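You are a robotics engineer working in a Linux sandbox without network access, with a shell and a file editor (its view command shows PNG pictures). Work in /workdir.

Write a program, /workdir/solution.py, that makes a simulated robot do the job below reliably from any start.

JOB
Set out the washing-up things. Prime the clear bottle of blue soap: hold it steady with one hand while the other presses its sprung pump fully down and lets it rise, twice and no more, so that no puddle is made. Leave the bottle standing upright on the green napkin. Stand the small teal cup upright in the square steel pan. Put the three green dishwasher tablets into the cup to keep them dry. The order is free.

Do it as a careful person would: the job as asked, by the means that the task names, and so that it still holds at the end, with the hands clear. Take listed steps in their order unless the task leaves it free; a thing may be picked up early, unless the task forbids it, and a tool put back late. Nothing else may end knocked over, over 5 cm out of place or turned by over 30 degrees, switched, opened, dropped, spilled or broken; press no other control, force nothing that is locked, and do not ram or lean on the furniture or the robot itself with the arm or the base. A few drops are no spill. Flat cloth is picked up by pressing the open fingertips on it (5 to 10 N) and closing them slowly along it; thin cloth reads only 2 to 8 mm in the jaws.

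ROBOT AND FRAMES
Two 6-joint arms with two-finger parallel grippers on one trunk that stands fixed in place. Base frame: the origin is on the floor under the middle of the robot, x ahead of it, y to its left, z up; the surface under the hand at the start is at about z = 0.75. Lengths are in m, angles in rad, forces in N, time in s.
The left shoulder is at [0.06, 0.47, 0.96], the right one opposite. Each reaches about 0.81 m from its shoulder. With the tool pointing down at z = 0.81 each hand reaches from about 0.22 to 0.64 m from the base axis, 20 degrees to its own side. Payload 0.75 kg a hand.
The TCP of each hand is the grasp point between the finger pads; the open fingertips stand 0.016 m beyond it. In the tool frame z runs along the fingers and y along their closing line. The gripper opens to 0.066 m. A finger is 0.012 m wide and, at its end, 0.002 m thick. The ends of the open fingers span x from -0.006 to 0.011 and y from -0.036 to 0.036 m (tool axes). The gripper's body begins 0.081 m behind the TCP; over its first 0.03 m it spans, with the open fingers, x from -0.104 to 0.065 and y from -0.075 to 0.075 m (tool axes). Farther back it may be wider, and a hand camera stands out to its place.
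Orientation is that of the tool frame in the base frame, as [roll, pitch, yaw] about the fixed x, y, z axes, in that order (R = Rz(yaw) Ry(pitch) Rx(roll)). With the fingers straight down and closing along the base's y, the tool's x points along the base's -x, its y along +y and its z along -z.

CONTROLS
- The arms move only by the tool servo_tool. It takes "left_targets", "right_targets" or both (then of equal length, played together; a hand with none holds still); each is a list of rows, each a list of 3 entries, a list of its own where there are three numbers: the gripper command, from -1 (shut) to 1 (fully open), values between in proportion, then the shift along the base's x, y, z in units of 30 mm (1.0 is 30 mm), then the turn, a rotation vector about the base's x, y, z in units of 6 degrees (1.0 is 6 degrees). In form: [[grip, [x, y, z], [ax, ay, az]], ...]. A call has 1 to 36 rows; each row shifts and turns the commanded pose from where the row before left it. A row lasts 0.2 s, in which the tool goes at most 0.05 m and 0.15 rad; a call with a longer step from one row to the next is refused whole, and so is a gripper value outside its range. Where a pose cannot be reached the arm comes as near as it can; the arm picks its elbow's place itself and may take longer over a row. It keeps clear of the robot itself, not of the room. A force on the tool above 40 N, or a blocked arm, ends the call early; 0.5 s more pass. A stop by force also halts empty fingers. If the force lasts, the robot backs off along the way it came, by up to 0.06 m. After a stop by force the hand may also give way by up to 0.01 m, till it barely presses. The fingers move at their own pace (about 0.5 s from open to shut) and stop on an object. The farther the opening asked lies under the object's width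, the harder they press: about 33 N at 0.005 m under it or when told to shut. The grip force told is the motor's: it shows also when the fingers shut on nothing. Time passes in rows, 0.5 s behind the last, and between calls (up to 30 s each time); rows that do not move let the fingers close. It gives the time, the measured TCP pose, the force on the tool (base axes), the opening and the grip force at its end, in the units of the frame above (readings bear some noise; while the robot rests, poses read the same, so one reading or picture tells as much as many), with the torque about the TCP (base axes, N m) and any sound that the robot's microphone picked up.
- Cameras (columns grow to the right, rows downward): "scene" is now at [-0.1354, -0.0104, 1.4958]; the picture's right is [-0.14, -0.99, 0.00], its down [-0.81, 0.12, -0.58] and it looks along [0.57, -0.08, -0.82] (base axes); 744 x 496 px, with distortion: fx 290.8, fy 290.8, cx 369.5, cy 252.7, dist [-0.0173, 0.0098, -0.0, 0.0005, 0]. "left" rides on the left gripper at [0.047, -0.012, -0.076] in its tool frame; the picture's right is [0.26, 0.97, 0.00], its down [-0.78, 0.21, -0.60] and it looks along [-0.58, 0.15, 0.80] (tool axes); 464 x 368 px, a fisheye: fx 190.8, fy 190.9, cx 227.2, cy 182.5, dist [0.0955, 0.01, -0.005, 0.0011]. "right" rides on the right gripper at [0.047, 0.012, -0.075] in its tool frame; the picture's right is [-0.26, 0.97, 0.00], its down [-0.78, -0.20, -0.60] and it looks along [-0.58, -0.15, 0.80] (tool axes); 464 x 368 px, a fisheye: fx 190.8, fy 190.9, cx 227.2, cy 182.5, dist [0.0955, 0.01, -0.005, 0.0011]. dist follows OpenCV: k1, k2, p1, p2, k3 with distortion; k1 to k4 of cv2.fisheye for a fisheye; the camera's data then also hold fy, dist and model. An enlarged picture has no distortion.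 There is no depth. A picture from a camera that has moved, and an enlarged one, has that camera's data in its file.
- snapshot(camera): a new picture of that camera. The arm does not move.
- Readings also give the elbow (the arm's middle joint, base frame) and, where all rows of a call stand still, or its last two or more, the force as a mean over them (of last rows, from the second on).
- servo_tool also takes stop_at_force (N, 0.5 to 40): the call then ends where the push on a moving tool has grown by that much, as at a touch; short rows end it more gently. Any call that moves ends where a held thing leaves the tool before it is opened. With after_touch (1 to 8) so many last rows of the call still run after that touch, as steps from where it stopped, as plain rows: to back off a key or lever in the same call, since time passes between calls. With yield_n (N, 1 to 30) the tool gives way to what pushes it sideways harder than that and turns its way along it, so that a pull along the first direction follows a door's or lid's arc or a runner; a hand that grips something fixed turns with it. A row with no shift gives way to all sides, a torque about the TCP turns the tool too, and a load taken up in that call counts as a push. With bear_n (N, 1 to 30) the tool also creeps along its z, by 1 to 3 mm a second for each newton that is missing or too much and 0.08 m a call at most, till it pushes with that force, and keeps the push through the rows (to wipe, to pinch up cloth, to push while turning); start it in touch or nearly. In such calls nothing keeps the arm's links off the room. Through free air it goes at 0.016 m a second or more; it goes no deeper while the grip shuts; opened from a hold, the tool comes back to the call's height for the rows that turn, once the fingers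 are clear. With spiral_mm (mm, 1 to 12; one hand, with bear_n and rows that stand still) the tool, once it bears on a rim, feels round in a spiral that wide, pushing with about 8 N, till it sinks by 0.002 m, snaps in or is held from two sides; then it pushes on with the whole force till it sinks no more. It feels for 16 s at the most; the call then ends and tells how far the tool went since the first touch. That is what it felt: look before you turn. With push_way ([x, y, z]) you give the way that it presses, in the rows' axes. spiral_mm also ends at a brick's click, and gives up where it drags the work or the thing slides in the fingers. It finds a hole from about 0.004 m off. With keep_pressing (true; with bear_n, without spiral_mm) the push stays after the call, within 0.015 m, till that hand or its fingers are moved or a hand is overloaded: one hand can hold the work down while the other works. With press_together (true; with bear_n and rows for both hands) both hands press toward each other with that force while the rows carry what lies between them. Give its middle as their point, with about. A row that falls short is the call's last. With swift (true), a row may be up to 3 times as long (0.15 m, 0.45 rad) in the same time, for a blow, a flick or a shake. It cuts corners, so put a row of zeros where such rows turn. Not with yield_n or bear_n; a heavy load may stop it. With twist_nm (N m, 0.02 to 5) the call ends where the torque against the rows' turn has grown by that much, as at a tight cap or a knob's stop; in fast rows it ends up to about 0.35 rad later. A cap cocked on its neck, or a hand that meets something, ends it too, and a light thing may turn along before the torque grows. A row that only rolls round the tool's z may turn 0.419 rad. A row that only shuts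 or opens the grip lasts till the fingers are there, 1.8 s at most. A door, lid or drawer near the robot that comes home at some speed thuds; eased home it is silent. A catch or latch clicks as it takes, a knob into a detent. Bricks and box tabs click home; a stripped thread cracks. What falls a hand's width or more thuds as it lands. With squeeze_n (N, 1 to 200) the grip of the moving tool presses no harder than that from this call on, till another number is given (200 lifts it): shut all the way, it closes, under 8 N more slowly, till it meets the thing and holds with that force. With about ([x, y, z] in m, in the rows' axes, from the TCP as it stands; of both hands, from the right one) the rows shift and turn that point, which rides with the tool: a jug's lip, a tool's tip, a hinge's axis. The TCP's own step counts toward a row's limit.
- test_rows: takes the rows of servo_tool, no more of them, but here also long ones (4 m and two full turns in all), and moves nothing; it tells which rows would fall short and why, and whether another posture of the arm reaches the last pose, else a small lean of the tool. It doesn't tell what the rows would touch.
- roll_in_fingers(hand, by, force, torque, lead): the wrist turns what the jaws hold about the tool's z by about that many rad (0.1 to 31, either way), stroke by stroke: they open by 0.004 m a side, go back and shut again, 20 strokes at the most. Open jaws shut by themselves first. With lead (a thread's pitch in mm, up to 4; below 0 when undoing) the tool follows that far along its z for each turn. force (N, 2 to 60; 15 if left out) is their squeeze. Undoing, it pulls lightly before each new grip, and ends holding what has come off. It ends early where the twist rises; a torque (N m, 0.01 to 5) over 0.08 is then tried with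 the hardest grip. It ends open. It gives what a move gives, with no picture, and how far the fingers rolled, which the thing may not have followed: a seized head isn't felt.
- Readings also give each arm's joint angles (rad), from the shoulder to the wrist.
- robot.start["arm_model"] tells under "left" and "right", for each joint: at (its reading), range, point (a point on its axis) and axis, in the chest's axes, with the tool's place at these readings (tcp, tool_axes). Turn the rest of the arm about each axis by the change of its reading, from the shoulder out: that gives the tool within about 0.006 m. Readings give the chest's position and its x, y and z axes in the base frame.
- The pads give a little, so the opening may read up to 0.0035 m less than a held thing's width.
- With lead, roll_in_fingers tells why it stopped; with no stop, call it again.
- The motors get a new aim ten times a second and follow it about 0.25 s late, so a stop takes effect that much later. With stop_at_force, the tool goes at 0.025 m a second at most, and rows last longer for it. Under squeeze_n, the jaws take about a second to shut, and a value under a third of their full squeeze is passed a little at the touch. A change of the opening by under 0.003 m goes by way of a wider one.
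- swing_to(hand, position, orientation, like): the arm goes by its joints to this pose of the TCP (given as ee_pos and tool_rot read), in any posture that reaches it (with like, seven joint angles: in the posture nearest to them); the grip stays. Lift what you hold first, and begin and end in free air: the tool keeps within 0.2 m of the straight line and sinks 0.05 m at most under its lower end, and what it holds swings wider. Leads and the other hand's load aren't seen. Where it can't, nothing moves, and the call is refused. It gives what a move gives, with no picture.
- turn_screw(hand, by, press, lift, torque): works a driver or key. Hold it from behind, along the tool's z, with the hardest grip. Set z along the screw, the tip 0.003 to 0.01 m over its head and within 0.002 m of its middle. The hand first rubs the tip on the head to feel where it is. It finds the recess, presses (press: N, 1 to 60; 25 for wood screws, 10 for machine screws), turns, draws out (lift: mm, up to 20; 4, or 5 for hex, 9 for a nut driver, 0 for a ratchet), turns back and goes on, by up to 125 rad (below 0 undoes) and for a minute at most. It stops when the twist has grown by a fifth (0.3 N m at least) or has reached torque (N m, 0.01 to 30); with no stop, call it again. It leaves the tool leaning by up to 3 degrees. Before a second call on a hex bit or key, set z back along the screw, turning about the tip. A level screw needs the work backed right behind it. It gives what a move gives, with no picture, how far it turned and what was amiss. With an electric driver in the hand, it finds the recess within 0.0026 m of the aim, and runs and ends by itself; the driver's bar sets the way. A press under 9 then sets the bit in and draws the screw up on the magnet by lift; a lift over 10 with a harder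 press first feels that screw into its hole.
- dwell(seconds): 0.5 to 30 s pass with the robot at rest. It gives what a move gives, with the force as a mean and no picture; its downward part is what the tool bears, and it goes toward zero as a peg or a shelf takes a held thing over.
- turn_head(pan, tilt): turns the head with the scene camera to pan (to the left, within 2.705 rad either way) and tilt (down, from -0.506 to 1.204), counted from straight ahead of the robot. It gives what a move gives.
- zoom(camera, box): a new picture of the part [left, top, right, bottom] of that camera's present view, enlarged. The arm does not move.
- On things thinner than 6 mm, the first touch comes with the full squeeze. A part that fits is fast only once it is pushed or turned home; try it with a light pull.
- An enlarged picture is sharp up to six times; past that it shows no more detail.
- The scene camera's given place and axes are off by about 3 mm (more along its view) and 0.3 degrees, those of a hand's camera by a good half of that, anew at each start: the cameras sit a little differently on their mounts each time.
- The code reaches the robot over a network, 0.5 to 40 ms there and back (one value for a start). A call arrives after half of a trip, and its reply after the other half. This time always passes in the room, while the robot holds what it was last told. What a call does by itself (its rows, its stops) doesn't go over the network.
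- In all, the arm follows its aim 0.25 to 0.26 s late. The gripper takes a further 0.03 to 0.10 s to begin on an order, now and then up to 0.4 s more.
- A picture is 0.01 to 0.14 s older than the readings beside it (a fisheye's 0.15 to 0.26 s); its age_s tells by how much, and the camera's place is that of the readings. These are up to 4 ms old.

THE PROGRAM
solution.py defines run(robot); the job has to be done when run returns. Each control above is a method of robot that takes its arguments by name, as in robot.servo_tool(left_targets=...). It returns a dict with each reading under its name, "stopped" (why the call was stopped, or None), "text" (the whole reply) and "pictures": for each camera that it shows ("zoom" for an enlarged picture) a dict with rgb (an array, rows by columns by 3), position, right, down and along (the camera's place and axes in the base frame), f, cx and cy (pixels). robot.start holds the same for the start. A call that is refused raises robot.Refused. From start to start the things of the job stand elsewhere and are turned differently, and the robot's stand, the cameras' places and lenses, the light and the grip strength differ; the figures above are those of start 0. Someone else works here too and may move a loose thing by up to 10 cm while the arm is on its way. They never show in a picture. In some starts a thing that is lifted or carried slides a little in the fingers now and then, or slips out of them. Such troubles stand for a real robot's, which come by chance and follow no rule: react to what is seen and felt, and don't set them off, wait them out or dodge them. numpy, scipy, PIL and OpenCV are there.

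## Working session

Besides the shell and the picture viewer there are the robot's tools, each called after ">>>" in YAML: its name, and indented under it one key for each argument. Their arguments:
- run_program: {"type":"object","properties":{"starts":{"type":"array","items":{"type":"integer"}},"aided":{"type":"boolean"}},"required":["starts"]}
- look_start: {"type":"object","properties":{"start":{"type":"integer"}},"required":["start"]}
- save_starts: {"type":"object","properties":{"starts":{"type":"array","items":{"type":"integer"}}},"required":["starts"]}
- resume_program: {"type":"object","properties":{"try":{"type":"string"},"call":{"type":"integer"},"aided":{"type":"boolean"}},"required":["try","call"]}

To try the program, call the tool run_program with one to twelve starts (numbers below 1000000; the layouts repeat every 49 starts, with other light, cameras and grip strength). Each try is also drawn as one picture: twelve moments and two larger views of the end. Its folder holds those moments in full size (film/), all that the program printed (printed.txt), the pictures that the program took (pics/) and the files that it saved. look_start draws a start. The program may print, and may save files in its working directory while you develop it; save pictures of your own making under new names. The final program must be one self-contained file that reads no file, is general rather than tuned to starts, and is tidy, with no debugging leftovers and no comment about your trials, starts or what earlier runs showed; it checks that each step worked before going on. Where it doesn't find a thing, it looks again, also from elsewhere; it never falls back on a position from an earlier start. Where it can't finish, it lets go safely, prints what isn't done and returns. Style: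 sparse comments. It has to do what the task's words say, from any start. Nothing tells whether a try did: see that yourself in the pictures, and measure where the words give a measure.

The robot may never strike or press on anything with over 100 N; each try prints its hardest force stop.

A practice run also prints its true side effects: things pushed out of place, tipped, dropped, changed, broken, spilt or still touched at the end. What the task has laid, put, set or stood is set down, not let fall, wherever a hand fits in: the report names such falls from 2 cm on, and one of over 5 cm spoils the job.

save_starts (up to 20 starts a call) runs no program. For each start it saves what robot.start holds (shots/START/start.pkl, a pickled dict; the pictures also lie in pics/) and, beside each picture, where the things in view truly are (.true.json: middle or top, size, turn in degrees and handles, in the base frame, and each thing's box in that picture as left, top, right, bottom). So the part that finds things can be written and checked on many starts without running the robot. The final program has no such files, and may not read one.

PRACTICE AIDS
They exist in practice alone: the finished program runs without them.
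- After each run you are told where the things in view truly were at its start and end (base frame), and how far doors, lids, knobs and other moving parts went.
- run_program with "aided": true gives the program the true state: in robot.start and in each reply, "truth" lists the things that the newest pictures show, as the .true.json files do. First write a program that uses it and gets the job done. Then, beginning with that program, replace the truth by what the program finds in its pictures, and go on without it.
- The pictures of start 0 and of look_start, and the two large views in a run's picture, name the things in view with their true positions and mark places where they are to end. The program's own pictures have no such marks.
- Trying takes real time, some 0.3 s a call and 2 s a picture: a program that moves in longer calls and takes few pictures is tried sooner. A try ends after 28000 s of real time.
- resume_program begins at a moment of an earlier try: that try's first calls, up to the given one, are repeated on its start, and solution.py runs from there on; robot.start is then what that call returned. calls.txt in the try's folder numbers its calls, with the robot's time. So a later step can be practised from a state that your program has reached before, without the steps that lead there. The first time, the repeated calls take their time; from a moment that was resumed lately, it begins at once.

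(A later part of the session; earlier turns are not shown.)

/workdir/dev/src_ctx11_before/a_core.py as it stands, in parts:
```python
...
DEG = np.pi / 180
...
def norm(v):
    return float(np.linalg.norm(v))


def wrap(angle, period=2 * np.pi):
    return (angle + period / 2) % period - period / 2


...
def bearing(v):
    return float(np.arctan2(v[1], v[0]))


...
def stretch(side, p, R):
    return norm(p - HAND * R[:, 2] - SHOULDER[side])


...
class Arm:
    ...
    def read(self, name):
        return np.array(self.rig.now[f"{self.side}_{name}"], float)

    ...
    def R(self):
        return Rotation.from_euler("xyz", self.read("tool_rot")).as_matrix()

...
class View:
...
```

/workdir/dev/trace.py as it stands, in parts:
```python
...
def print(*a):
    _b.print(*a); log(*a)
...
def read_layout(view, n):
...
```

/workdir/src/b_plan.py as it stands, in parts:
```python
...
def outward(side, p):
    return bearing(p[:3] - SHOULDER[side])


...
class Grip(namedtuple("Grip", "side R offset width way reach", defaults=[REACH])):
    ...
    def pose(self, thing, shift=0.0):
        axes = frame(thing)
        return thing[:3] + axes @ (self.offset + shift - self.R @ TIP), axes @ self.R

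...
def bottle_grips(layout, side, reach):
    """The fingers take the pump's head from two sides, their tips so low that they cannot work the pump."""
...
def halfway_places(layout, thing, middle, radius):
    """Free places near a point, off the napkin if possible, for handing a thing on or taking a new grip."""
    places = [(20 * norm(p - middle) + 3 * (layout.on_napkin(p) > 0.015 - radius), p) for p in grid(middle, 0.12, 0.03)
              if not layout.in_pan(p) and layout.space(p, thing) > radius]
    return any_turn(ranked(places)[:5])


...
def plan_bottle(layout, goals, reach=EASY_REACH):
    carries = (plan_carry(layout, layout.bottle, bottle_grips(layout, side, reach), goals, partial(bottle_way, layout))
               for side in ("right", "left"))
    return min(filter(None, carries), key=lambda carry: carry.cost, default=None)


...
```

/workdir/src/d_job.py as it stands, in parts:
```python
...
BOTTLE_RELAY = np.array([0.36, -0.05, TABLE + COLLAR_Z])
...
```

```bash
cd /workdir && cat src/c_see.py; cat dev/trace.py; cat dev/dbg.py | head -50; cat dev/only_bottle.py; cat runs/116_start5084/pics/005_zoom.json; head -12 runs/116_start5084/calls.txt | cut -c1-200
```

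```text
# ---------------------------------------------------------------- finding the things

CELL = 0.002
CELLS = np.moveaxis(np.mgrid[0.17:0.8:CELL, -0.54:0.5:CELL, 0:1][..., 0], 0, -1)
WORK_AREA = np.array([[x, y, TABLE] for x in (0.19, 0.8) for y in (-0.47, 0.45)])
STANDING = [0.01, 0.01, 0.001, 1e-4, 1e-4, 0.1]
WOOD = np.array([1.25, 1, 0.88], np.float32)


def balance(view):
    """Take out the colour cast, going by the wood of the table."""
    uv = view.project(CELLS[::8, ::8].reshape(-1, 3) + TABLE * UP)
    x, y = uv[view.shows(uv)].astype(int).T
    colours = view.rgb[y, x]
    redness = colours[:, 0] / (colours.sum(1) + 30)
    wood = np.median(colours[redness > np.median(redness)], 0)
    view.rgb *= WOOD * wood[1] / wood


def hsv(view):
    return cv2.split(cv2.cvtColor(cv2.GaussianBlur(view.rgb, (0, 0), 0.7), cv2.COLOR_RGB2HSV))


def tinted(view, low, high, least):
    hue, saturation, _ = hsv(view)
    return (hue > low) & (hue < high) & (saturation > least)


def top_view(view, mask, z):
    """A mask of the picture as seen from straight above, true for what lies at the height z."""
    uv = view.project(CELLS.reshape(-1, 3) + z * UP).reshape(len(CELLS), -1, 2)
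    return cv2.remap(np.float32(mask & ~view.hidden), np.float32(uv), None, cv2.INTER_LINEAR)


def best_patch(view, mask, z, half_length, half_width, rim=1):
    """Score and pose of the rectangle at the height z, or of its rim, that the mask fills best and no farther."""
    plan, best = top_view(view, mask, z), (0, None)
    span = int(1.5 * half_length / CELL) + 8
    x, y = np.mgrid[-span:span + 1, -span:span + 1] * CELL
    for yaw in np.radians(range(0, 90 if half_length == half_width else 180, 4)):
        c, s = np.cos(yaw), np.sin(yaw)
        beyond = np.maximum(np.abs(c * x + s * y) - half_length, np.abs(c * y - s * x) - half_width)
        inside, border = (beyond < 0) & (beyond > -rim), (beyond > 0.003) & (beyond < 0.012)
        score = cv2.filter2D(plan, -1, inside / inside.sum() - border / border.sum(), borderType=cv2.BORDER_CONSTANT)
        if score.max() > best[0]:
            best = (score.max(), pose(CELLS.reshape(-1, 3)[score.argmax()] + z * UP, yaw))
    return best


def settle(view, shape, x, reach):
    """Fit a thing that stands upright at a known height; None if too little of its outline shows."""
    shifted = view.project(x[:3] + search(view, shape(x), reach)[0])
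    x, quality = fit(view, shape, pose(view.on_plane(shifted, x[2])[0], x[5]), STANDING, (6, 4, 3, 2))
    return pose(x[:3], x[5]) if quality > 0.4 else None


def nozzle_yaw(view, bottle):
    white, yaws, scores = view.feature("white"), np.radians(range(360)), []
    for yaw in yaws:
        axis = bottle[:3] + np.outer(np.linspace(0.036, 0.057, 12), level(yaw)) + 0.038 * UP
        aside = np.cross(level(yaw), axis[0] - view.position)
        aside *= 0.0075 / norm(aside)
        middle, *sides = (sample(white, view.project(axis + k * aside)) for k in (0, 1, -1))
        scores.append(np.sort(middle)[1] + sum(np.clip(middle - side, -0.1, 0.1).mean() for side in sides))
    return yaws[gaussian_filter1d(scores, 2, mode="wrap").argmax()]


def find_bottle(view):
    score, x = best_patch(view, tinted(view, 215, 265, 0.25), TABLE + 0.035, 0.04, 0.04)
    bottle = settle(view, bottle_shape, pose(at_height(x, TABLE + COLLAR_Z)), 0.035) if score > 0.2 else None
    return None if bottle is None else pose(bottle[:3], nozzle_yaw(view, bottle))


def find_cup(view):
    """The cup if it stands upright; a lying one can have the same outline, but not the dark mouth on top."""
    score, x = best_patch(view, tinted(view, 155, 200, 0.4), TABLE + CUP_HEIGHT / 2, 0.035, 0.035)
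    cup = settle(view, cup_shape, pose(at_height(x, TABLE + CUP_HEIGHT)), 0.025) if score > 0.3 else None
    return None if cup is None or settle(view, mouth_shape, cup, 0.01) is None else cup


def find_pan(view):
    white = view.feature("white")
    shiny = white > cv2.GaussianBlur(white, (0, 0), 8) + 0.05
    score, x = best_patch(view, shiny, TABLE + PAN_HEIGHT, PAN_HALF, PAN_HALF, rim=0.007)
    return settle(view, pan_shape, x, 0.01) if score > 0.3 else None


def find_napkin(view):
    """A rucked napkin has no square outline; the square that covers it best stands for it."""
    score, x = best_patch(view, tinted(view, 85, 160, 0.15), TABLE, NAPKIN_HALF, NAPKIN_HALF)
    if score < 0.4:
        return None
    exact = settle(view, napkin_shape, x, 0.01)
    return x if exact is None else exact


def hide_thing(view, parts):
    for part in parts:
        view.hide(part.points)


def hide_tablet(view, tablet):
    view.hidden |= view.covered(box_shape(tablet_size(tablet), None, tablet)[0].points, 1)


def upset_tablet(view, layers, near):
    """Try a tablet's green and white layers in all the ways it can lie; its pose, unless green side up fits best."""
    uv, span, best = view.project(near)[0], int(view.pixels(0.028, near)), (-np.inf,)
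    seen = np.dstack([cv2.getRectSubPix(np.float32(np.where(view.hidden, 0.5, layer)), (3 * span + 1,) * 2, uv)
                      for layer in layers])
    for size, sign, yaw in product(TABLET_SIZES, (1, -1), np.radians(range(0, 180, 10))):
        R, across, usual = about(2, yaw), np.eye(3)[size.argmin()], size is TABLET and sign == 1
        middle, drawn = at_height(near, TABLE + size[2] / 2), np.zeros((2 * span + 1, 2 * span + 1, 2), np.float32)
        offset = view.project(middle)[0] - span
        corners = np.array(list(product((-0.5, 0.5), repeat=3))) * size * (1 - across / 2)
        for side in sorted((sign, -sign), key=lambda side: side * (view.position - middle) @ R @ across):
            layer = view.project(middle + (corners + side * size * across / 4) @ R.T) - offset
            cv2.fillConvexPoly(drawn, cv2.convexHull(np.int32(16 * layer)), (1, 0) if side == sign else (0, 1), shift=4)
        _, overlap, _, (x, y) = cv2.minMaxLoc(cv2.matchTemplate(seen, drawn, cv2.TM_CCORR))
        gain = (2 * overlap - drawn.sum()) * (1 + 0.15 * usual)
        if gain > best[0]:
            shares = (seen[y:y + len(drawn), x:x + len(drawn)] * drawn).sum((0, 1)) / (drawn.sum((0, 1)) + 1)
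            top = at_height(view.on_plane(uv + (x, y) - span / 2, middle[2])[0], TABLE + size[2])
            best = (gain, None if usual or shares.min() < 0.6 else pose(top, yaw))
    return best[1]


def find_tablets(view, layout, expected):
    """Tablets are green on top, lighter than the napkin, and white below; one that fell may lie on any side."""
    _, saturation, value = hsv(view)
    green = tinted(view, 85, 160, 0.08)
    napkin = np.zeros_like(green) if layout.napkin is None else view.covered(napkin_shape(layout.napkin)[0].points)
    cloth = np.percentile(value[napkin & green], 90) if (napkin & green).sum() > 500 else 100
    green &= ~napkin | (value > 1.1 * cloth)
    paleness = np.uint8(np.clip(view.rgb.min(2), 0, 255))
    white = ~green & (saturation < 0.2) & (paleness > 1.15 * cv2.medianBlur(paleness, 61) + 6)
    tablets = []
    for mask, most, clearly_green in ((green & (value > 0.77 * cloth), 3, True), (green | white, expected, False)):
        for _ in range(5):
            score, tablet = best_patch(view, mask, TABLE + TABLET[2], *TABLET[:2] / 2)
            if score < 0.5 or len(tablets) >= most:
                break
            upset = upset_tablet(view, (green, white), tablet[:3])
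            if upset is not None or clearly_green:
                tablets.append(tablet if upset is None else upset)
                hide_tablet(view, tablets[-1])
            mask &= ~view.covered(tablet_shape(tablet)[0].points, 1)
    return tablets


def find_clutter(view, napkin):
    """Middle and radius of whatever else lies on the napkin; a thin streak is only a fold."""
    within = np.abs((CELLS + TABLE * UP - napkin[:3]) @ frame(napkin)).max(2) < NAPKIN_HALF - 0.008
    other = within & (top_view(view, ~tinted(view, 85, 160, 0.15), TABLE) > 0.8)
    count, labels = cv2.connectedComponents(cv2.dilate(np.uint8(other), np.ones((7, 7))))
    spots = [np.float32(CELLS[other & (labels == label), :2]) for label in range(1, count)]
    circles = [(*cv2.minEnclosingCircle(spot), len(spot)) for spot in spots if len(spot) > 20]
    return [(at_height(middle, TABLE), radius + 0.01) for middle, radius, cells in circles
            if cells > 0.5 * (radius / CELL) ** 2]


def read_layout(view, loose_tablets):
    layout = Layout()
    balance(view)
    layout.bottle, layout.cup = find_bottle(view), find_cup(view)
    if layout.bottle is not None:
        hide_thing(view, bottle_shape(layout.bottle) + placed([Part(drum(BOTTLE_RADIUS, -COLLAR_Z, 0))], layout.bottle))
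    if layout.cup is not None:
        hide_thing(view, cup_shape(layout.cup))
    layout.pan, layout.napkin = find_pan(view), find_napkin(view)
    layout.tablets = find_tablets(view, layout, loose_tablets)
    for tablet in layout.tablets:
        hide_thing(view, box_shape(tablet_size(tablet), None, tablet))
    if layout.napkin is not None:
        layout.clutter = find_clutter(view, layout.napkin)
    return layout


def complete(layout, view, loose_tablets):
    """Add what is missing from a hand camera's view, shifted as the nearest thing that both layouts share."""
    other = read_layout(view, loose_tablets)
    shared = [(getattr(layout, name), getattr(other, name)) for name in THINGS]
    shared = [(known, seen) for known, seen in shared if known is not None and seen is not None]

    def shifted(x):
        known, seen = min(shared, key=lambda pair: norm(pair[1][:2] - x[:2]), default=(x, x))
        return x + pose(at_height(known - seen, 0))

    for name in THINGS:
        if getattr(layout, name) is None and getattr(other, name) is not None:
            setattr(layout, name, shifted(getattr(other, name)))
    for tablet in map(shifted, other.tablets):
        if len(layout.tablets) < loose_tablets and all(norm(tablet[:2] - known[:2]) > 0.04 for known in layout.tablets):
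            layout.tablets.append(tablet)


# ---- dev only: trace to a file
import builtins as _b
_LOG = open('trace.txt', 'w')
def log(*a):
    _b.print(*a, file=_LOG, flush=True)
def print(*a):
    _b.print(*a); log(*a)
def _nm(shape): return getattr(shape, '__name__', None) and shape.__name__[:3] or 'box' + shape.args[1][:1]
_locate0 = locate
_fit = fit
_FITS = []
def fit(*a, **k):
    r = _fit(*a, **k); _FITS.append(r); return r
def _locate(view, shape, x0, sigma, reach):
    _FITS.clear(); _locate0(view, shape, x0, sigma, reach)
    return max(_FITS, key=lambda r: r[1])
_RIG = []
def locate(view, shape, x0, sigma, reach):
    x, q = _locate(view, shape, x0, sigma, reach)
    log(f'  d{_N[0] + 1:03d} see', _nm(shape), 'jump', mm(x[:3] - x0[:3]), 'lean/yaw', np.round((x[3:6] - np.r_[0, 0, x0[5]]) / DEG, 1), 'RETRY%d' % len(_FITS) * (len(_FITS) > 1), 'q %.2f' % q)
    shot(view, shape(x), _nm(shape))
    return x if q > 0.5 else None
_LAST = {}
def _tr(full=False):
    out = []
    for t in _RIG[0].now.get('truth', []):
        s = None
        if t['name'] in ('hand soap bottle', 'brush cup', 'dishwasher tablet', 'cake pan', 'bunch of keys'):
            s = t['name'].split()[-1][:3] + ' %.0f %.0f %.0f t%s' % (t['centre'][0] * 1e3, t['centre'][1] * 1e3, t['foot_top_z'][0] * 1e3, t.get('tilt'))
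        if t['name'] == 'hand soap pump': s = 'pump %.1f' % abs(t['now'] * 1e3)
        if t['name'] == 'green napkin': s = 'nap %.0f %.0f %.2f' % (t['centre'][0] * 1e3, t['centre'][1] * 1e3, t['lies_open'])
        if s: out.append(s)
    new = [s for s in out if full or s not in _LAST.get('all', [])]
    _LAST['all'] = (out + _LAST.get('all', []))[:60]
    return '; '.join(new)
def _wrap(cls, name, after):
    f = getattr(cls, name)
    def g(self, *a, **k):
        t0 = _RIG[0].now['time'] if _RIG else 0
        r = f(self, *a, **k)
        after(self, r, a, k, t0)
        return r
    setattr(cls, name, g)
_wrap(Rig, '__init__', lambda s, r, a, k, t0: _RIG.append(s))
def _call(s, r, a, k, t0):
    _LAST['n'] = _LAST.get('n', 0) + 1
    if r.get('stopped'): print('STOP call', _LAST['n'], r['stopped'][:70])
    for arm in (s.left, s.right):
        if 'left_force' in r and norm(arm.read('force')) > 33: log('   HIGHF', a[0], 'c%d' % _LAST['n'], arm.side, arm.read('force'), 'stretch %.3f' % stretch(arm.side, arm.p, arm.R))
    snd = [l for l in r.get('text', '').splitlines() if 'thud' in l or 'heard' in l or 'sound' in l.lower()]
    if snd: log('   SOUND call', _LAST['n'], snd)
_wrap(Rig, 'call', _call)
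for _n in ('press', 'rise', 'jaws'):
    _wrap(Arm, _n, lambda s, r, a, k, t0, _n=_n: log(f' {s.side[0]} {_n}{np.round(a, 3).tolist()} c{_LAST["n"]} p', mm(s.p), 'w', mm(s.width), 'g', s.read('gripper_force'), 'F', s.read('force'), '|', _tr()))
_wrap(Arm, 'go', lambda s, r, a, k, t0: log(f' {s.side[0]} go c{_LAST["n"]} off', mm(s.p - a[0]), 'w', mm(s.width), '|', _tr()))
_wrap(Job, 'hover', lambda s, r, a, k, t0: log('  HOVER off', mm(s.arms[a[0].side].p - a[0].stage(a[1], a[2] * UP)[0]), 'stretch %.3f' % stretch(a[0].side, s.arms[a[0].side].p, s.arms[a[0].side].R), 'dt %.1f' % (s.rig.now['time'] - t0)))
_wrap(Job, 'pump', lambda s, r, a, k, t0: log('  pump depth', mm(r[6]), 'tips', mm((a[0].p + a[0].R @ TIP - r[:3]) @ frame(r) @ about(2, bearing(a[0].R[:, 2]) - r[5])), 'Fh', a[0].read('force'), _tr()))
def _final(s, r, a, k, t0):
    grip, kind = a[0], a[2]; arm = s.arms[grip.side]
    x, q = _locate(arm.look(r[:3], kind.radius + 0.012), kind.shapes[0], r[:6], kind.sigma, 0.012)
    log('  FINAL', kind.name[4:7], 'err', mm((arm.p - grip.pose(x)[0]) @ about(2, bearing(arm.R[:, 1]) - np.pi / 2)), 'q %.2f' % q, 'pitch %.0f' % np.degrees(np.arcsin(-arm.R[2, 2])), 'stretch %.3f' % stretch(arm.side, arm.p, arm.R))
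_wrap(Job, 'home_in', _final)
def _inhand(s, r, a, k, t0):
    grip, place, lift, kind = a; arm = s.arms[grip.side]
    if kind is BOTTLE: return
    F = arm.R @ grip.R.T
    yaw = bearing(F[:, 0]); lean = turn_of(F @ about(2, -yaw))
    x0 = np.r_[arm.p + arm.R @ TIP - F @ grip.offset, lean[:2], yaw]
    view = arm.look(x0[:3], kind.radius + 0.012)
    x, q = _locate(view, kind.shapes[0], x0, kind.sigma, 0.012)
    shot(view, kind.shapes[0](x), 'inhand')
    log(f'  d{_N[0]:03d} INHAND', kind.name[4:7], mm(x[:3] - x0[:3]), 'lean', np.round((x[3:5] - x0[3:5]) / DEG, 1), 'q %.2f' % q, _tr())
_wrap(Job, 'hover', _inhand)
_read_layout = read_layout
def read_layout(view, n):
    _N[0] += 1
    _pk.dump((_RIG[0].now['pictures']['zoom'], _RIG[0].now.get('truth', [])), open(f's{_N[0]:03d}.pkl', 'wb'))
    L = _read_layout(view, n)
    f = lambda x: None if x is None else '%.0f %.0f %.0f' % (x[0] * 1e3, x[1] * 1e3, x[5] / DEG)
    log(f'SURVEY s{_N[0]:03d}', {n[:3]: f(getattr(L, n)) for n in THINGS}, [f(t) + ' h%.0f' % (1e3 * (t[2] - TABLE)) for t in L.tablets], [(mm(m[:2]).tolist(), round(r * 1e3)) for m, r in L.clutter],
        'gap %.1f' % (1e3 * (-L.on_napkin(L.bottle) - BOTTLE_RADIUS)) if L.bottle is not None and L.napkin is not None else '')
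    log('   truth', _tr(True))
    return L
for _n in ('prime', 'carry', 'fetch', 'deliver', 'lay_down'):
    def _before(name):
        f = getattr(Job, name)
        def g(self, *a, **k):
            more = f'{a[1].name} {a[0].grip.side} lift {a[0].lift} to {mm(a[0].places[-1][:2])} turn {(a[0].places[-1][5] - a[0].places[0][5]) / DEG:.0f}' if name == 'carry' else ''
            log(name.upper(), 't=%.0f' % self.rig.now['time'], 'call', _LAST['n'], more); return f(self, *a, **k)
        setattr(Job, name, g)
    _before(_n)

_settle = settle
def settle(view, shape, x, reach):
    r = _settle(view, shape, x, reach)
    if reach == 0.05: log('  PLACE', _nm(shape), None if r is None else mm(r[:2] - x[:2]))
    return r
_wrap(Job, 'slip', lambda s, r, a, k, t0: log('  SLIDE', mm(r), 'c%d' % _LAST['n'], 'z', mm(s.arms[a[0].side].p[2]), 'w', mm(s.arms[a[0].side].width), '|', _tr()))
def _dump_slip(s, r, a, k, t0):
    arm = s.arms[a[0].side]
    _pk.dump(dict(pic=s.rig.now['pictures']['zoom'], p=arm.p, R=arm.R, width=arm.width, mount=arm.mount, grip=tuple(a[0]), truth=s.rig.now.get('truth', []), result=r), open('slip%03d.pkl' % _LAST['n'], 'wb'))
_wrap(Job, 'slip', _dump_slip)


# ---- dev only
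import pickle as _pk
np.set_printoptions(precision=1, suppress=True, linewidth=200)
_N = [0]
def shot(view, parts, name):
    im = np.ascontiguousarray(view.rgb[:, :, ::-1]).astype(np.uint8)
    for part in parts:
        hull = cv2.convexHull(view.project(part.points).astype(np.float32))[:, 0]
        cv2.polylines(im, [np.round(hull * 16).astype(np.int32)], True, (0, 0, 255) if part.feature else (0, 255, 255), 1, cv2.LINE_AA, 4)
    _N[0] += 1
    cv2.imwrite(f'd{_N[0]:03d}_{name}.jpg', im)
def truth(rig, name):
    return [t for t in rig.now.get('truth', []) if t['name'] == name]
def mm(v): return np.round(np.asarray(v) * 1000, 1)

_run0 = Job.run
def _run(self):
    self.presses = 2
    for k in (self.tablet_step, self.cup_step): self.tries_left[k] = 0
    self.undone = lambda: []
    _run0(self)
Job.run = _run
_sink0 = Arm.sink
def _sink(self, z):
    p0, n0 = self.p[2], _LAST['n']; _sink0(self, z)
    T = {t['name']: t for t in self.rig.now.get('truth', [])}
    b = T.get('hand soap bottle')
    if b: print('SINK from %.1f to %.1f in %d foot %.0f tilt %s' % ((p0 - z) * 1e3, (self.p[2] - z) * 1e3, _LAST['n'] - n0, b['foot_top_z'][0] * 1e3, b.get('tilt')), self.side, np.round(np.array(b['centre'][:2]) * 1e3))
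Arm.sink = _sink
_unhook0 = Job.unhook
def _unhook(self, grip):
    n0 = _LAST['n']; arm = self.arms[grip.side]; p0 = arm.p; _unhook0(self, grip)
    T = {t['name']: t for t in self.rig.now.get('truth', [])}
    b = T.get('hand soap bottle')
    print('UNHOOK calls', _LAST['n'] - n0, 'moved', mm(arm.p - p0), b and (b['foot_top_z'][0], b.get('tilt')))
Job.unhook = _unhook
{"position": [-0.1277, -0.0012, 1.5056], "right": [-0.016, -0.9999, 0.0], "down": [-0.7363, 0.0118, -0.6766], "along": [0.6765, -0.0108, -0.7364], "f": 623.7, "cx": 372.2, "cy": 182.4, "age_s": 0.029}1 1.6 s swing_to
2 3.5 s swing_to
3 3.5 s zoom
4 3.9 s zoom
5 4.2 s zoom
6 14.0 s servo_tool
7 16.0 s swing_to
8 16.8 s servo_tool
9 16.8 s zoom
10 18.0 s servo_tool
11 18.0 s zoom
12 19.3 s servo_tool
```

```bash
cd /workdir && cat src/a_core.py
```

```text
"""Prime the soap bottle, stand it on the napkin, put the tablets in the cup and the cup in the pan."""
from collections import namedtuple
from copy import copy
from functools import lru_cache, partial
from itertools import islice, product

import cv2
import numpy as np
from scipy.ndimage import gaussian_filter1d, map_coordinates
from scipy.spatial import cKDTree
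from scipy.spatial.transform import Rotation

TABLE = 0.75
UP = np.array([0.0, 0.0, 1.0])
DEG = np.pi / 180


class Trouble(Exception):
    """A step did not work out; the caller looks again and retries."""


def norm(v):
    return float(np.linalg.norm(v))


def wrap(angle, period=2 * np.pi):
    return (angle + period / 2) % period - period / 2


def level(azimuth):
    return np.array([np.cos(azimuth), np.sin(azimuth), 0.0])


def bearing(v):
    return float(np.arctan2(v[1], v[0]))


def at_height(p, z):
    return np.array([p[0], p[1], z])


def turn(vector):
    return Rotation.from_rotvec(vector).as_matrix()


def turn_of(R):
    return Rotation.from_matrix(R).as_rotvec()


def about(axis, angle):
    c, s = np.cos(angle), np.sin(angle)
    i, j = (axis + 1) % 3, (axis + 2) % 3
    R = np.eye(3)
    R[i, i], R[i, j], R[j, i], R[j, j] = c, -s, s, c
    return R


# ---------------------------------------------------------------- arms

SHOULDER = {"left": np.array([0.06, 0.47, 0.96]), "right": np.array([0.06, -0.47, 0.96])}
MIRROR = {"left": -1, "right": 1}
UPPER_ARM, FOREARM, HAND, ELBOW_BEND = 0.3059, 0.3, 0.1998, 0.1974
JOINT_LOW = np.array([-3.05, -1.81, 0.04, -3.05, -1.83, -3.05])
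JOINT_HIGH = np.array([3.05, 1.22, 3.10, 3.05, 2.19, 3.05])
FRICTION_LAG = np.array([0.0035, 0.019, 0.010, 0.006, 0.006, 0.006])
LEVEL_TOOL = np.array([[0.0, 0.0, 1.0], [0.0, 1.0, 0.0], [-1.0, 0.0, 0.0]])
OPEN = 0.066
TIP = np.array([0.004, 0.0, 0.0155])


def tool(azimuth, pitch, roll=0.0):
    """Fingers along the azimuth, pitched down from level; with roll pi the camera is on top."""
    return about(2, azimuth) @ about(1, pitch) @ LEVEL_TOOL @ about(2, roll)


def forward(side, q):
    s = MIRROR[side]
    upper, fore = q[1] + ELBOW_BEND, q[1] + q[2]
    waist = about(2, s * q[0])
    wrist = waist @ [UPPER_ARM * np.sin(upper) + FOREARM * np.sin(fore), 0,
                     UPPER_ARM * np.cos(upper) + FOREARM * np.cos(fore)]
    R = waist @ about(1, fore - np.pi / 2) @ about(0, s * q[3]) @ about(1, q[4]) @ about(0, s * q[5]) @ LEVEL_TOOL
    return SHOULDER[side] + wrist + HAND * R[:, 2], R


def stretch(side, p, R):
    return norm(p - HAND * R[:, 2] - SHOULDER[side])


def inverse(side, p, R, bend):
    """Joint angles for a tool pose, with the wrist bent down (+1) or up (-1)."""
    s = MIRROR[side]
    w = p - HAND * R[:, 2] - SHOULDER[side]
    span = min(norm(w), UPPER_ARM + FOREARM - 1e-4)
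    slope = np.arctan2(np.hypot(w[0], w[1]), w[2])
    upper = slope - np.arccos((UPPER_ARM ** 2 + span ** 2 - FOREARM ** 2) / (2 * UPPER_ARM * span))
    fore = slope + np.arccos((FOREARM ** 2 + span ** 2 - UPPER_ARM ** 2) / (2 * FOREARM * span))
    M = (about(2, bearing(w)) @ about(1, fore - np.pi / 2)).T @ R @ LEVEL_TOOL.T
    return np.array([s * bearing(w), upper - ELBOW_BEND, fore - upper + ELBOW_BEND,
                     s * np.arctan2(bend * M[1, 0], -bend * M[2, 0]), bend * np.arccos(np.clip(M[0, 0], -1, 1)),
                     s * np.arctan2(bend * M[0, 1], bend * M[0, 2])])


def finger(width, sign, *sections):
    """Points round a finger at some distances from its tip, in tool axes."""
    return np.array([[x, sign * (width / 2 + y), TIP[2] - d] for d in sections
                     for x in np.linspace(-0.0006 - 0.36 * d, 0.0089 + 0.205 * d, 3)
                     for y in (0.09 * d, 0.0025 + 0.4 * d)])


class Arm:
    def __init__(self, rig, side):
        self.rig, self.side = rig, side
        self.lag = np.zeros(6)
        self.opening = OPEN
        self.mount = np.zeros(3)
        self.load = None

    def read(self, name):
        return np.array(self.rig.now[f"{self.side}_{name}"], float)

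    @property
    def p(self):
        return self.read("ee_pos")

    @property
    def R(self):
        return Rotation.from_euler("xyz", self.read("tool_rot")).as_matrix()

    @property
    def q(self):
        return np.delete(self.read("joint angles"), 2)

    @property
    def bend(self):
        return 1 if self.q[4] > 0 else -1

    @property
    def width(self):
        return float(self.read("grip_width"))

    @property
    def empty(self):
        return self.width < 0.001

    def send(self, rows, **options):
        """Play rows, and keep track of where each joint stands within its friction play."""
        before = self.q
        p, R = forward(self.side, before + self.lag)
        for _, shift, spin in rows:
            p, R = p + 0.03 * np.array(shift), turn(6 * DEG * np.array(spin)) @ R
        stopped = self.rig.call("servo_tool", **{self.side + "_targets": rows}, **options)["stopped"]
        play = wrap(inverse(self.side, p, R, self.bend) - self.q)
        self.lag = np.zeros(6) if stopped else np.clip(play, -FRICTION_LAG, FRICTION_LAG)
        return stopped

    def row(self, shift=(0, 0, 0), spin=(0, 0, 0)):
        grip = float(np.clip(2 * self.opening / OPEN - 1, -1, 1))
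        return [grip, [float(v) / 0.03 for v in shift], [float(v) / (6 * DEG) for v in spin]]

    def move(self, p, R=None, step=0.024, **options):
        """Go in a straight line, slowly when stretched out, leading each joint by its friction lag."""
        p0, R0 = self.p, self.R
        spin = np.zeros(3) if R is None else turn_of(R @ R0.T)
        count = int(np.ceil(max(norm(p - p0) / step, norm(spin) / 0.1, 1)))
        q, lag = inverse(self.side, p0, R0, self.bend), self.lag
        aim = forward(self.side, q + lag)
        rows = []
        for t in np.arange(1, count + 1) / count:
            q, before = inverse(self.side, p0 + t * (p - p0), turn(t * spin) @ R0, self.bend), q
            change = wrap(q - before)
            lag, old_lag = np.where(np.abs(change) > 0.002 / count, np.sign(change) * FRICTION_LAG, lag), lag
            aim, last = forward(self.side, q + lag), aim
            shift, twist = aim[0] - last[0], turn_of(aim[1] @ last[1].T)
            haste = np.abs(change + lag - old_lag)[1:3].max() / (0.01 + 2 * max(0, 0.56 - stretch(self.side, *last)))
            parts = int(np.ceil(max(norm(shift) / 0.045, norm(twist) / 0.14, haste, 1)))
            rows += [self.row(shift / parts, twist / parts)] * parts
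        for i in range(0, len(rows), 36):
            stopped = self.send(rows[i:i + 36], **options)
            if stopped:
                return stopped
        self.lag = lag
        return None

    def go(self, p, R=None, step=0.024, within=None):
        """A move through free air, corrected until the reading is close enough, but never downward."""
        R = self.R if R is None else R
        for _ in range(3):
            stopped = self.move(p, R, step)
            if stopped:
                raise Trouble(f"the {self.side} arm was stopped: {stopped}")
            p = at_height(p, max(p[2], self.p[2]))
            if within is None or norm(self.p - p) < within:
                return

    def swing(self, goal):
        """Go by the joints to these angles, in short hops so that the way is known."""
        start = self.q
        stops = np.linspace(start, goal, int(np.abs(goal - start).max() / 1.2) + 2)
        for before, q in zip(stops, stops[1:]):
            self.hop(before, q)
        self.lag = np.sign(goal - start) * FRICTION_LAG

    def hop(self, start, goal):
        """A refused hop is halved, and one too short for that is made as a straight move."""
        p, R = forward(self.side, goal)
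        try:
            reply = self.rig.call("swing_to", hand=self.side, position=p.tolist(), like=np.insert(goal, 2, 0).tolist(),
                                  orientation=Rotation.from_matrix(R).as_euler("xyz").tolist())
        except Trouble:
            if np.abs(goal - start).max() < 0.15:
                self.go(p, R)
            else:
                self.hop(start, (start + goal) / 2)
                self.hop((start + goal) / 2, goal)
            return
        if reply["stopped"]:
            raise Trouble(f"the {self.side} arm was stopped: {reply['stopped']}")

    def press(self, force, seconds=2.0, **options):
        """Creep straight down until the tool bears with this force."""
        return self.send([self.row()] * round(seconds / 0.2), bear_n=force, push_way=[0, 0, -1], **options)

    def rise(self, height):
        """Lift by at least this much, also when the command lies below the tool after a push."""
        goal = self.p[2] + height
        for _ in range(12):
            missing = goal - self.p[2]
            if missing < 0.002:
                return
            self.send([self.row(UP * (missing + 0.006) / 3)] * 3)
        raise Trouble(f"the {self.side} arm does not rise")

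    def sink(self, z):
        """Come down to this height in short steps, so as not to pass it."""
        for _ in range(int((self.p[2] - z) / 0.002) + 3):
            if self.p[2] < z + 0.001 or self.empty:
                return
            self.send([self.row(-0.002 * UP)])

    def jaws(self, opening, **options):
        self.opening = opening
        self.send([self.row()], **options)
        return self.width

    def look(self, target, radius):
        """An enlarged picture of a ball round the target, with the fingers masked out."""
        view = self.rig.zoom(self.side, self.camera(), target, radius)
        view.position = view.position - self.R @ self.mount
        for sign in (-1, 1):
            view.hide(finger(self.width, sign, 0, 0.06) @ self.R.T + self.p)
        if self.load is not None:
            view.hide(self.load @ self.R.T + self.p)
        return view

    def camera(self):
        start = self.rig.start
        view = View(start["pictures"][self.side])
        R = self.R @ Rotation.from_euler("xyz", start[self.side + "_tool_rot"]).as_matrix().T
        view.position = self.p + R @ (view.position - start[self.side + "_ee_pos"])
        view.axes = R @ view.axes
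        return view

    def find_mount(self):
        """The camera sits a little off its given place; the fingertips in its picture show how far."""
        view = self.rig.zoom(self.side, self.camera(), self.p + self.R @ TIP, 0.055)

        def shape(x):
            return [Part((finger(self.width, sign, *span) + x) @ self.R.T + self.p, feature, hiders)
                    for span, feature, pair in (((0, 0.045), "black", ([2], [3])), ((0.044, 0.05), None, ([], [])))
                    for sign, hiders in zip((1, -1), pair)]

        guesses = 0.003 * np.vstack([np.zeros(3), np.eye(3), -np.eye(3)])
        fits = [fit(view, shape, guess, [0.003] * 3, (14, 8, 4, 2)) for guess in guesses]
        x, quality = max(fits, key=lambda result: result[1])
        if quality > 0.7 and norm(x) < 0.008:
            self.mount = x


class Rig:
    def __init__(self, robot):
        self.robot = robot
        self.start = robot.start
        self.now = dict(robot.start)
        self.scene = View(robot.start["pictures"]["scene"])
        self.left, self.right = Arm(self, "left"), Arm(self, "right")

    def call(self, name, **arguments):
        try:
            reply = getattr(self.robot, name)(**arguments)
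        except self.robot.Refused as refusal:
            raise Trouble(f"{name} was refused: {refusal}") from None
        self.now.update(reply)
        return reply

    def zoom(self, name, camera, target, radius):
        ball = np.vstack([np.eye(3), -np.eye(3)]) @ camera.axes.T * radius + target
        return self.enlarge(name, camera, ball[[0, 1, 3, 4]])

    def enlarge(self, name, camera, points):
        uv = camera.project(points)
        low = np.clip(uv.min(0), 0, camera.size - 40)
        high = np.clip(uv.max(0), low + 30, camera.size - 1)
        return View(self.call("zoom", camera=name, box=[int(v) for v in (*low, *high)])["pictures"]["zoom"])


# ---------------------------------------------------------------- pictures

Part = namedtuple("Part", "points feature hiders", defaults=(None, ()))


class View:
    def __init__(self, picture):
        self.rgb = np.asarray(picture["rgb"], np.float32)
        self.size = np.array(self.rgb.shape[1::-1])
        self.position = np.array(picture["position"], float)
        u, _, v = np.linalg.svd(np.column_stack([picture[k] for k in ("right", "down", "along")]))
        self.axes = u @ v
        self.f = np.array([picture["f"], picture.get("fy", picture["f"])])
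        self.centre = np.array([picture["cx"], picture["cy"]])
        self.model, self.dist = picture.get("model"), picture.get("dist")
        self.hidden = np.zeros(self.rgb.shape[:2], bool)
        self.features = {}

    def project(self, points):
        x, y, z = ((np.atleast_2d(points) - self.position) @ self.axes).T
        if self.model == "fisheye":
            r = np.hypot(x, y) + 1e-12
            angle = np.arctan2(r, z)
            scale = angle * np.polyval([*self.dist[::-1], 1], angle ** 2) / r
        else:
            scale = 1 / np.maximum(z, 0.005)
            if self.model:
                scale = scale * np.polyval([self.dist[1], self.dist[0], 1], (x * x + y * y) * scale ** 2)
        return np.column_stack([x * scale, y * scale]) * self.f + self.centre

    def on_plane(self, uv, z):
        """Where pixels of an enlarged picture meet the level plane at z."""
        uv = np.atleast_2d(uv)
        rays = np.column_stack([(uv - self.centre) / self.f, np.ones(len(uv))]) @ self.axes.T
        return self.position + rays * ((z - self.position[2]) / rays[:, 2:])

    def pixels(self, length, at):
        return length * self.f[0] / max((at - self.position) @ self.axes[:, 2], 0.02)

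    def covered(self, points, border=4):
        """The pixels within the points' outline, and a border round it."""
        hull = cv2.convexHull(np.round(self.project(points)).astype(np.int32))
        mask = cv2.fillConvexPoly(np.zeros(self.hidden.shape, np.uint8), hull, 1)
        return cv2.polylines(mask, [hull], True, 1, 2 * border + 1) > 0

    def hide(self, points):
        self.hidden |= self.covered(points)

    def shows(self, uv):
        x, y = np.clip(np.round(uv).astype(int), 0, self.size - 1).T
        return (uv > 3).all(1) & (uv < self.size - 4).all(1) & ~self.hidden[y, x]

    def feature(self, name):
        if name not in self.features:
            self.features[name] = cv2.GaussianBlur(colour(self.rgb, name), (0, 0), 0.8)
        return self.features[name]


def colour(rgb, name):
    """How much each pixel looks like the named surface."""
    r, g, b = np.moveaxis(rgb, -1, 0)
    total = r + g + b + 30
    if name == "white":
        return 0.5 * np.log(np.minimum(np.minimum(r, g), b) + 40)
    if name == "black":
        return -0.5 * np.log(np.maximum(np.maximum(r, g), b) + 40)
    if name == "blue":
        return 2 * (b - np.maximum(r, g)) / total
    if name == "teal":
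        return np.minimum((g + b - 2 * r) / total, 0.25)
    if name == "green":
        return 2 * (2 * g - r - b) / total
    if name == "green or white":
        return 0.3 * np.log(g + 40) + 2 * np.minimum((g - r) / total, 0.04)
    raise ValueError(name)


def sample(image, uv):
    return map_coordinates(image, [uv[..., 1], uv[..., 0]], order=1, mode="nearest")


def outline(view, parts, index, gap):
    """Evenly spaced visible points on a convex part's outline: corner pairs, shares, pixels and normals."""
    uv = view.project(parts[index].points)
    a = cv2.convexHull(uv.astype(np.float32), returnPoints=False).ravel()
    b = np.roll(a, -1)
    side = uv[b] - uv[a]
    length = np.hypot(*side.T) + 1e-9
    end = np.cumsum(length)
    along = np.arange(gap / 2, end[-1], max(gap, end[-1] / 400))
    k = np.searchsorted(end, along)
    share = (1 - (end[k] - along) / length[k])[:, None]
    pixel = uv[a[k]] + share * side[k]
    normal = side[k][:, ::-1] * [1, -1] / length[k, None]
    normal *= np.sign(np.sum((pixel - uv[a].mean(0)) * normal))
    keep = view.shows(pixel)
    for hider in parts[index].hiders:
        hull = cv2.convexHull(view.project(parts[hider].points).astype(np.float32))
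        keep &= np.array([cv2.pointPolygonTest(hull, tuple(map(float, p)), True) < -3 for p in pixel], bool)
    return a[k][keep], b[k][keep], share[keep], pixel[keep], normal[keep]


def edges(image, pixel, normal, reach):
    """How far along each normal the image steps down most, and whether it clearly does."""
    offset = np.arange(-reach - 1.5, reach + 1.6, 0.5)
    line = pixel[:, None] + offset[:, None] * normal[:, None]
    aside = (normal[:, ::-1] * [1.5, -1.5])[:, None]
    profile = (sample(image, line) + sample(image, line + aside) + sample(image, line - aside)) / 3
    drop, offset = profile[:, :-4] - profile[:, 4:], offset[2:-2]
    peak = (drop[:, 1:-1] >= drop[:, :-2]) & (drop[:, 1:-1] > drop[:, 2:])
    score = np.where(peak, drop[:, 1:-1], 0) * np.exp(-0.5 * (offset[1:-1] / reach) ** 2)
    rows, k = np.arange(len(pixel)), score.argmax(1) + 1
    before, here, after = drop[rows, k - 1], drop[rows, k], drop[rows, k + 1]
    distance = offset[k] + 0.25 * (before - after) / np.minimum(before - 2 * here + after, -1e-9)
    return distance, (score.max(1) > 0) & (here > 0.03)


def fit(view, shape, x0, sigma, reaches=(10, 6, 3, 2), gap=4):
    """Fit the outlines of shape(x) to the picture. Gives x and the share of the outline that was found."""
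    x0, sigma = np.array(x0, float), np.array(sigma, float)
    x = x0.copy()
    for reach in reaches:
        parts, found, total = shape(x), [], 0
        for i, part in enumerate(parts):
            if part.feature:
                a, b, share, pixel, normal = outline(view, parts, i, gap)
                total += len(a)
                if len(a):
                    distance, ok = edges(view.feature(part.feature), pixel, normal, reach)
                    found.append((i, a[ok], b[ok], share[ok], normal[ok], (pixel + distance[:, None] * normal)[ok]))
        if sum(len(f[1]) for f in found) < 8:
            return x, 0.0

        def misfit(y):
            now = shape(y)
            return np.concatenate([
                np.sum((view.project(now[i].points[a] * (1 - share) + now[i].points[b] * share) - edge) * normal, 1)
                for i, a, b, share, normal, edge in found])

        for _ in range(4):
            r = misfit(x)
            J = np.column_stack([(misfit(x + 0.01 * e) - r) / 0.01 for e in np.diag(sigma)])
            weight = 1 / (1 + (r / max(0.7, reach / 4)) ** 2) / 9
            H = J.T @ (J * weight[:, None]) + np.eye(len(x))
            x = x - sigma * np.linalg.solve(H, J.T @ (weight * r) + (x - x0) / sigma)
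    return x, float(np.sum(np.abs(misfit(x)) < 1.5) / total)


def search(view, parts, reach, depths=(1,)):
    """For each depth, the shift across the view that lays the parts' outlines best on the picture; the best first."""
    middle = parts[0].points.mean(0)
    span = int(min(view.pixels(reach, middle), 150)) // 2 * 2 + 2
    shifts = np.arange(-span, span + 1, 2)
    nearness = 1 - 0.15 * (shifts[:, None] ** 2 + shifts ** 2) / span ** 2
    slopes = {name: [np.pad(g * ~view.hidden, span)
                     for g in np.gradient(cv2.GaussianBlur(view.feature(name), (0, 0), 2))]
              for name in {part.feature for part in parts} - {None}}
    found = []
    for depth in depths:
        away = (middle - view.position) * (depth - 1)
        moved = [part._replace(points=part.points + away) for part in parts]
        score, count = np.zeros(nearness.shape), 10
        for i, part in enumerate(moved):
            if part.feature:
                pixel, normal = outline(view, moved, i, 6)[3:]
                for (x, y), (nx, ny) in zip(np.round(pixel).astype(int), normal):
                    gy, gx = (g[y:y + 2 * span + 1:2, x:x + 2 * span + 1:2] for g in slopes[part.feature])
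                    score += np.clip(-(gx * nx + gy * ny) - 0.5 * np.abs(gx * ny - gy * nx), 0, 0.02)
                count += len(pixel)
        score *= nearness / count
        row, column = np.unravel_index(score.argmax(), score.shape)
        found.append((score.max(), away + view.axes[:, :2] @ shifts[[column, row]] / view.pixels(1, middle + away)))
    return [shift for _, shift in sorted(found, key=lambda result: -result[0])]


def locate(view, shape, x0, sigma, reach):
    """The pose of a thing within reach of x0; None if its outline is not found."""
    steps = int(np.clip(reach / norm(x0[:3] - view.position) / 0.04, 2, 5))
    for shift in search(view, shape(x0), reach, 1 + 0.05 * np.arange(-steps, steps + 1)):
        x, quality = fit(view, shape, x0 + pose(shift), sigma)
        if quality > 0.5:
            return x
    return None


# ---------------------------------------------------------------- the things
# A pose is [x, y, z, lean about x, lean about y, yaw] of the collar's middle, the cup's rim or a tablet's top.

COLLAR_Z, BOTTLE_RADIUS, BOTTLE_TOP, PUMP_TOP, STROKE, SPOUT = 0.144, 0.039, 0.013, 0.05, 0.013, 0.062
CUP_HEIGHT, CUP_RADIUS = 0.075, 0.0317
TABLET = np.array([0.036, 0.026, 0.016])
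TABLET_SIZES = (TABLET, TABLET[[0, 2, 1]], TABLET[[1, 2, 0]])  # flat, on edge, on end
PAN_HALF, PAN_HEIGHT, NAPKIN_HALF = 0.105, 0.045, 0.15


def ring(radius, z):
    angle = np.arange(40) * np.pi / 20
    return np.column_stack([radius * np.cos(angle), radius * np.sin(angle), np.full(40, z)])


def drum(radius, low, high):
    return np.vstack([ring(radius, low), ring(radius, high)])


def rounded(a, b, radius, z):
    angle = ((np.arange(4)[:, None] + np.linspace(0, 1, 5)) * np.pi / 2).ravel()
    corner = np.repeat([[1, 1], [-1, 1], [-1, -1], [1, -1]], 5, 0) * [a - radius, b - radius]
    return np.column_stack([corner + radius * np.column_stack([np.cos(angle), np.sin(angle)]), np.full(20, z)])


def frame(x):
    return turn([x[3], x[4], 0]) @ about(2, x[5])


def placed(parts, x):
    R = frame(x)
    return [part._replace(points=part.points @ R.T + x[:3]) for part in parts]


def pose(p, yaw=0.0):
    return np.array([*p, 0, 0, yaw], float)


NOZZLE = np.vstack([ring(0.0055, 0.02), ring(0.0045, 0.061)])[:, [2, 0, 1]] + [0, 0, 0.038]
BOTTLE_PARTS = [Part(drum(0.031, -0.008, 0.009), "white", [1, 4, 6]),
                Part(drum(0.021, 0.031, 0.0475), "white", [0, 2, 4, 6]),
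                Part(drum(0.0186, 0.0478, 0.0488), "black"),
                Part(drum(0.0367, -0.1405, -0.0805), "blue", [0, 1, 6]),
                Part(drum(0.011, 0.009, 0.031)),
                Part(ring(0.031, 0.009), "white", [1, 4, 6]),
                Part(NOZZLE)]
CUP_PARTS = [Part(np.vstack([ring(CUP_RADIUS - 0.001, 0), ring(CUP_RADIUS, -0.002),
                             ring(0.0278, -0.072), ring(0.026, -CUP_HEIGHT)]), "teal")]
TABLET_PARTS = [Part(np.vstack([rounded(0.0165, 0.0114, 0.0015, 0), rounded(0.018, 0.0129, 0.003, -0.002),
                                rounded(0.018, 0.0129, 0.003, -0.004)]), "green")]


def bottle_shape(x):
    """A seventh number is how far the pump is down."""
    down = x[6] * UP if len(x) > 6 else 0
    return placed([part._replace(points=part.points - down) if i in (1, 2, 6) else part
                   for i, part in enumerate(BOTTLE_PARTS)], x)


def cup_shape(x):
    return placed(CUP_PARTS, x)


def mouth_shape(x):
    return placed([Part(ring(0.028, 0), "black")], x)


def tablet_shape(x):
    return placed(TABLET_PARTS, x)


def tablet_size(tablet):
    return min(TABLET_SIZES, key=lambda size: abs(TABLE + size[2] - tablet[2]))


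def box_shape(size, feature, x):
    """A tablet's whole outline, for one that does not show a clear green top."""
    a, b, height = size - 0.001
    return placed([Part(np.vstack([rounded(a / 2, b / 2, 0.003, -0.0005 - z) for z in (0, height)]), feature)], x)


def pan_shape(x):
    return placed([Part(rounded(PAN_HALF, PAN_HALF, 0.02, 0), "white")], x)


def napkin_shape(x):
    return placed([Part(rounded(NAPKIN_HALF, NAPKIN_HALF, 0.001, 0), "green")], x)
```

View /workdir/runs/116_start5084/pics/185_zoom.png

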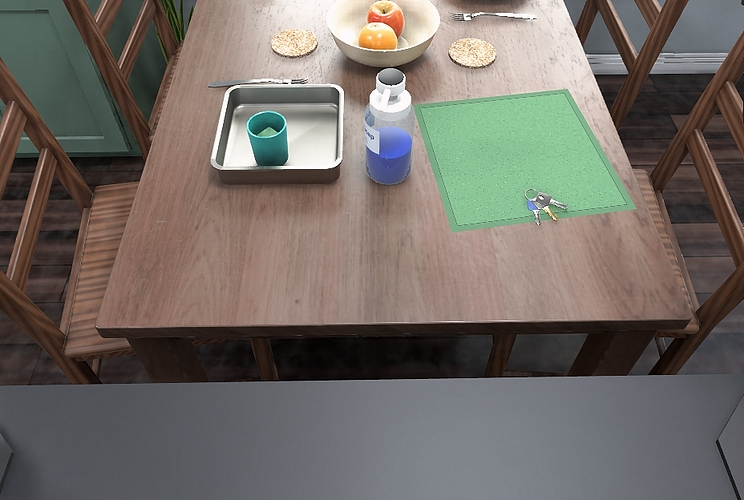

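```bash
cd /workdir && cat > dev/diag.py <<'EOF'
import json,sys,time
from PIL import Image
exec(''.join(open('/workdir/src/%s.py'%n).read() for n in ('a_core','b_plan','c_see','d_job')))
np.set_printoptions(precision=3, suppress=True, linewidth=200)
def load(path):
    d=json.load(open(path+'.json')); d['rgb']=np.array(Image.open(path+'.png').convert('RGB')); return View(d)
def desc(g,p):
    z=g.R[:,2]; return f"{g.side[0]} d{wrap(bearing(z)+p[5]-outward(g.side,p[:3]))/DEG:4.0f} p{np.degrees(np.arcsin(-z[2])):3.0f} s{stretch(g.side,*g.pose(p)):.3f}"
if __name__=='__main__':
  for path in sys.argv[1:]:
    L=read_layout(load(path),3)
    print(path,'bottle',L.bottle,'nap',L.napkin,'pan',L.pan,'cup',L.cup, L.clutter)
    places = [(cost, place) for cost, place in halfway_places(L, L.bottle, BOTTLE_RELAY, 0.06) if norm(place[:2] - L.bottle[:2]) > 0.025]
    for reach in (0.555,0.575,0.58,0.585,0.592):
        for side in ('right','left'):
            g=list(bottle_grips(L,side,reach))
            print(reach,side,len(g),[desc(x[1],L.bottle) for x in g[:4]])
        p=plan_bottle(L,places,reach)
        print('  plan',p and (round(p.cost,2),desc(p.grip,L.bottle),p.places[-1]))
EOF
python dev/diag.py runs/116_start5084/pics/005_zoom runs/116_start5084/pics/185_zoom
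```

```text
runs/116_start5084/pics/005_zoom bottle [ 0.597 -0.039  0.894  0.     0.     2.897] nap [ 0.631 -0.26   0.75   0.     0.     0.139] pan [0.662 0.142 0.795 0.    0.    0.002] cup [ 0.513  0.253  0.825  0.     0.    -0.001] [(array([ 0.512, -0.287,  0.75 ]), 0.04102623857557774)]
0.555 right 0 []
0.555 left 0 []
  plan None
0.575 right 0 []
0.575 left 0 []
  plan None
0.58 right 2 ['r d -43 p 30 s0.578', 'r d -33 p 40 s0.577']
0.58 left 0 []
  plan (np.float64(5.55), 'r d -43 p 30 s0.578', array([ 0.36 , -0.05 ,  0.894,  0.   ,  0.   ,  2.793]))
0.585 right 2 ['r d -43 p 30 s0.578', 'r d -33 p 40 s0.577']
0.585 left 0 []
  plan (np.float64(5.55), 'r d -43 p 30 s0.578', array([ 0.36 , -0.05 ,  0.894,  0.   ,  0.   ,  2.793]))
0.592 right 3 ['r d -43 p 30 s0.578', 'r d -33 p 40 s0.577', 'r d -43 p 40 s0.592']
0.592 left 1 ['l d  19 p 30 s0.585']
  plan (np.float64(5.55), 'r d -43 p 30 s0.578', array([ 0.36 , -0.05 ,  0.894,  0.   ,  0.   ,  2.793]))
runs/116_start5084/pics/185_zoom bottle [ 0.597 -0.039  0.894  0.     0.     2.897] nap [ 0.631 -0.26   0.75   0.     0.     0.139] pan [0.663 0.142 0.795 0.    0.    0.002] cup [ 0.63   0.16   0.825  0.     0.    -0.002] [(array([ 0.512, -0.287,  0.75 ]), 0.04102623857557774)]
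0.555 right 0 []
0.555 left 0 []
  plan None
0.575 right 0 []
0.575 left 0 []
  plan None
0.58 right 2 ['r d -43 p 30 s0.578', 'r d -33 p 40 s0.577']
0.58 left 0 []
  plan (np.float64(5.54), 'r d -43 p 30 s0.578', array([ 0.36 , -0.05 ,  0.894,  0.   ,  0.   ,  2.793]))
0.585 right 2 ['r d -43 p 30 s0.578', 'r d -33 p 40 s0.577']
0.585 left 0 []
  plan (np.float64(5.54), 'r d -43 p 30 s0.578', array([ 0.36 , -0.05 ,  0.894,  0.   ,  0.   ,  2.793]))
0.592 right 3 ['r d -43 p 30 s0.578', 'r d -33 p 40 s0.577', 'r d -43 p 40 s0.592']
0.592 left 1 ['l d  19 p 30 s0.585']
  plan (np.float64(5.54), 'r d -43 p 30 s0.578', array([ 0.36 , -0.05 ,  0.894,  0.   ,  0.   ,  2.793]))
```

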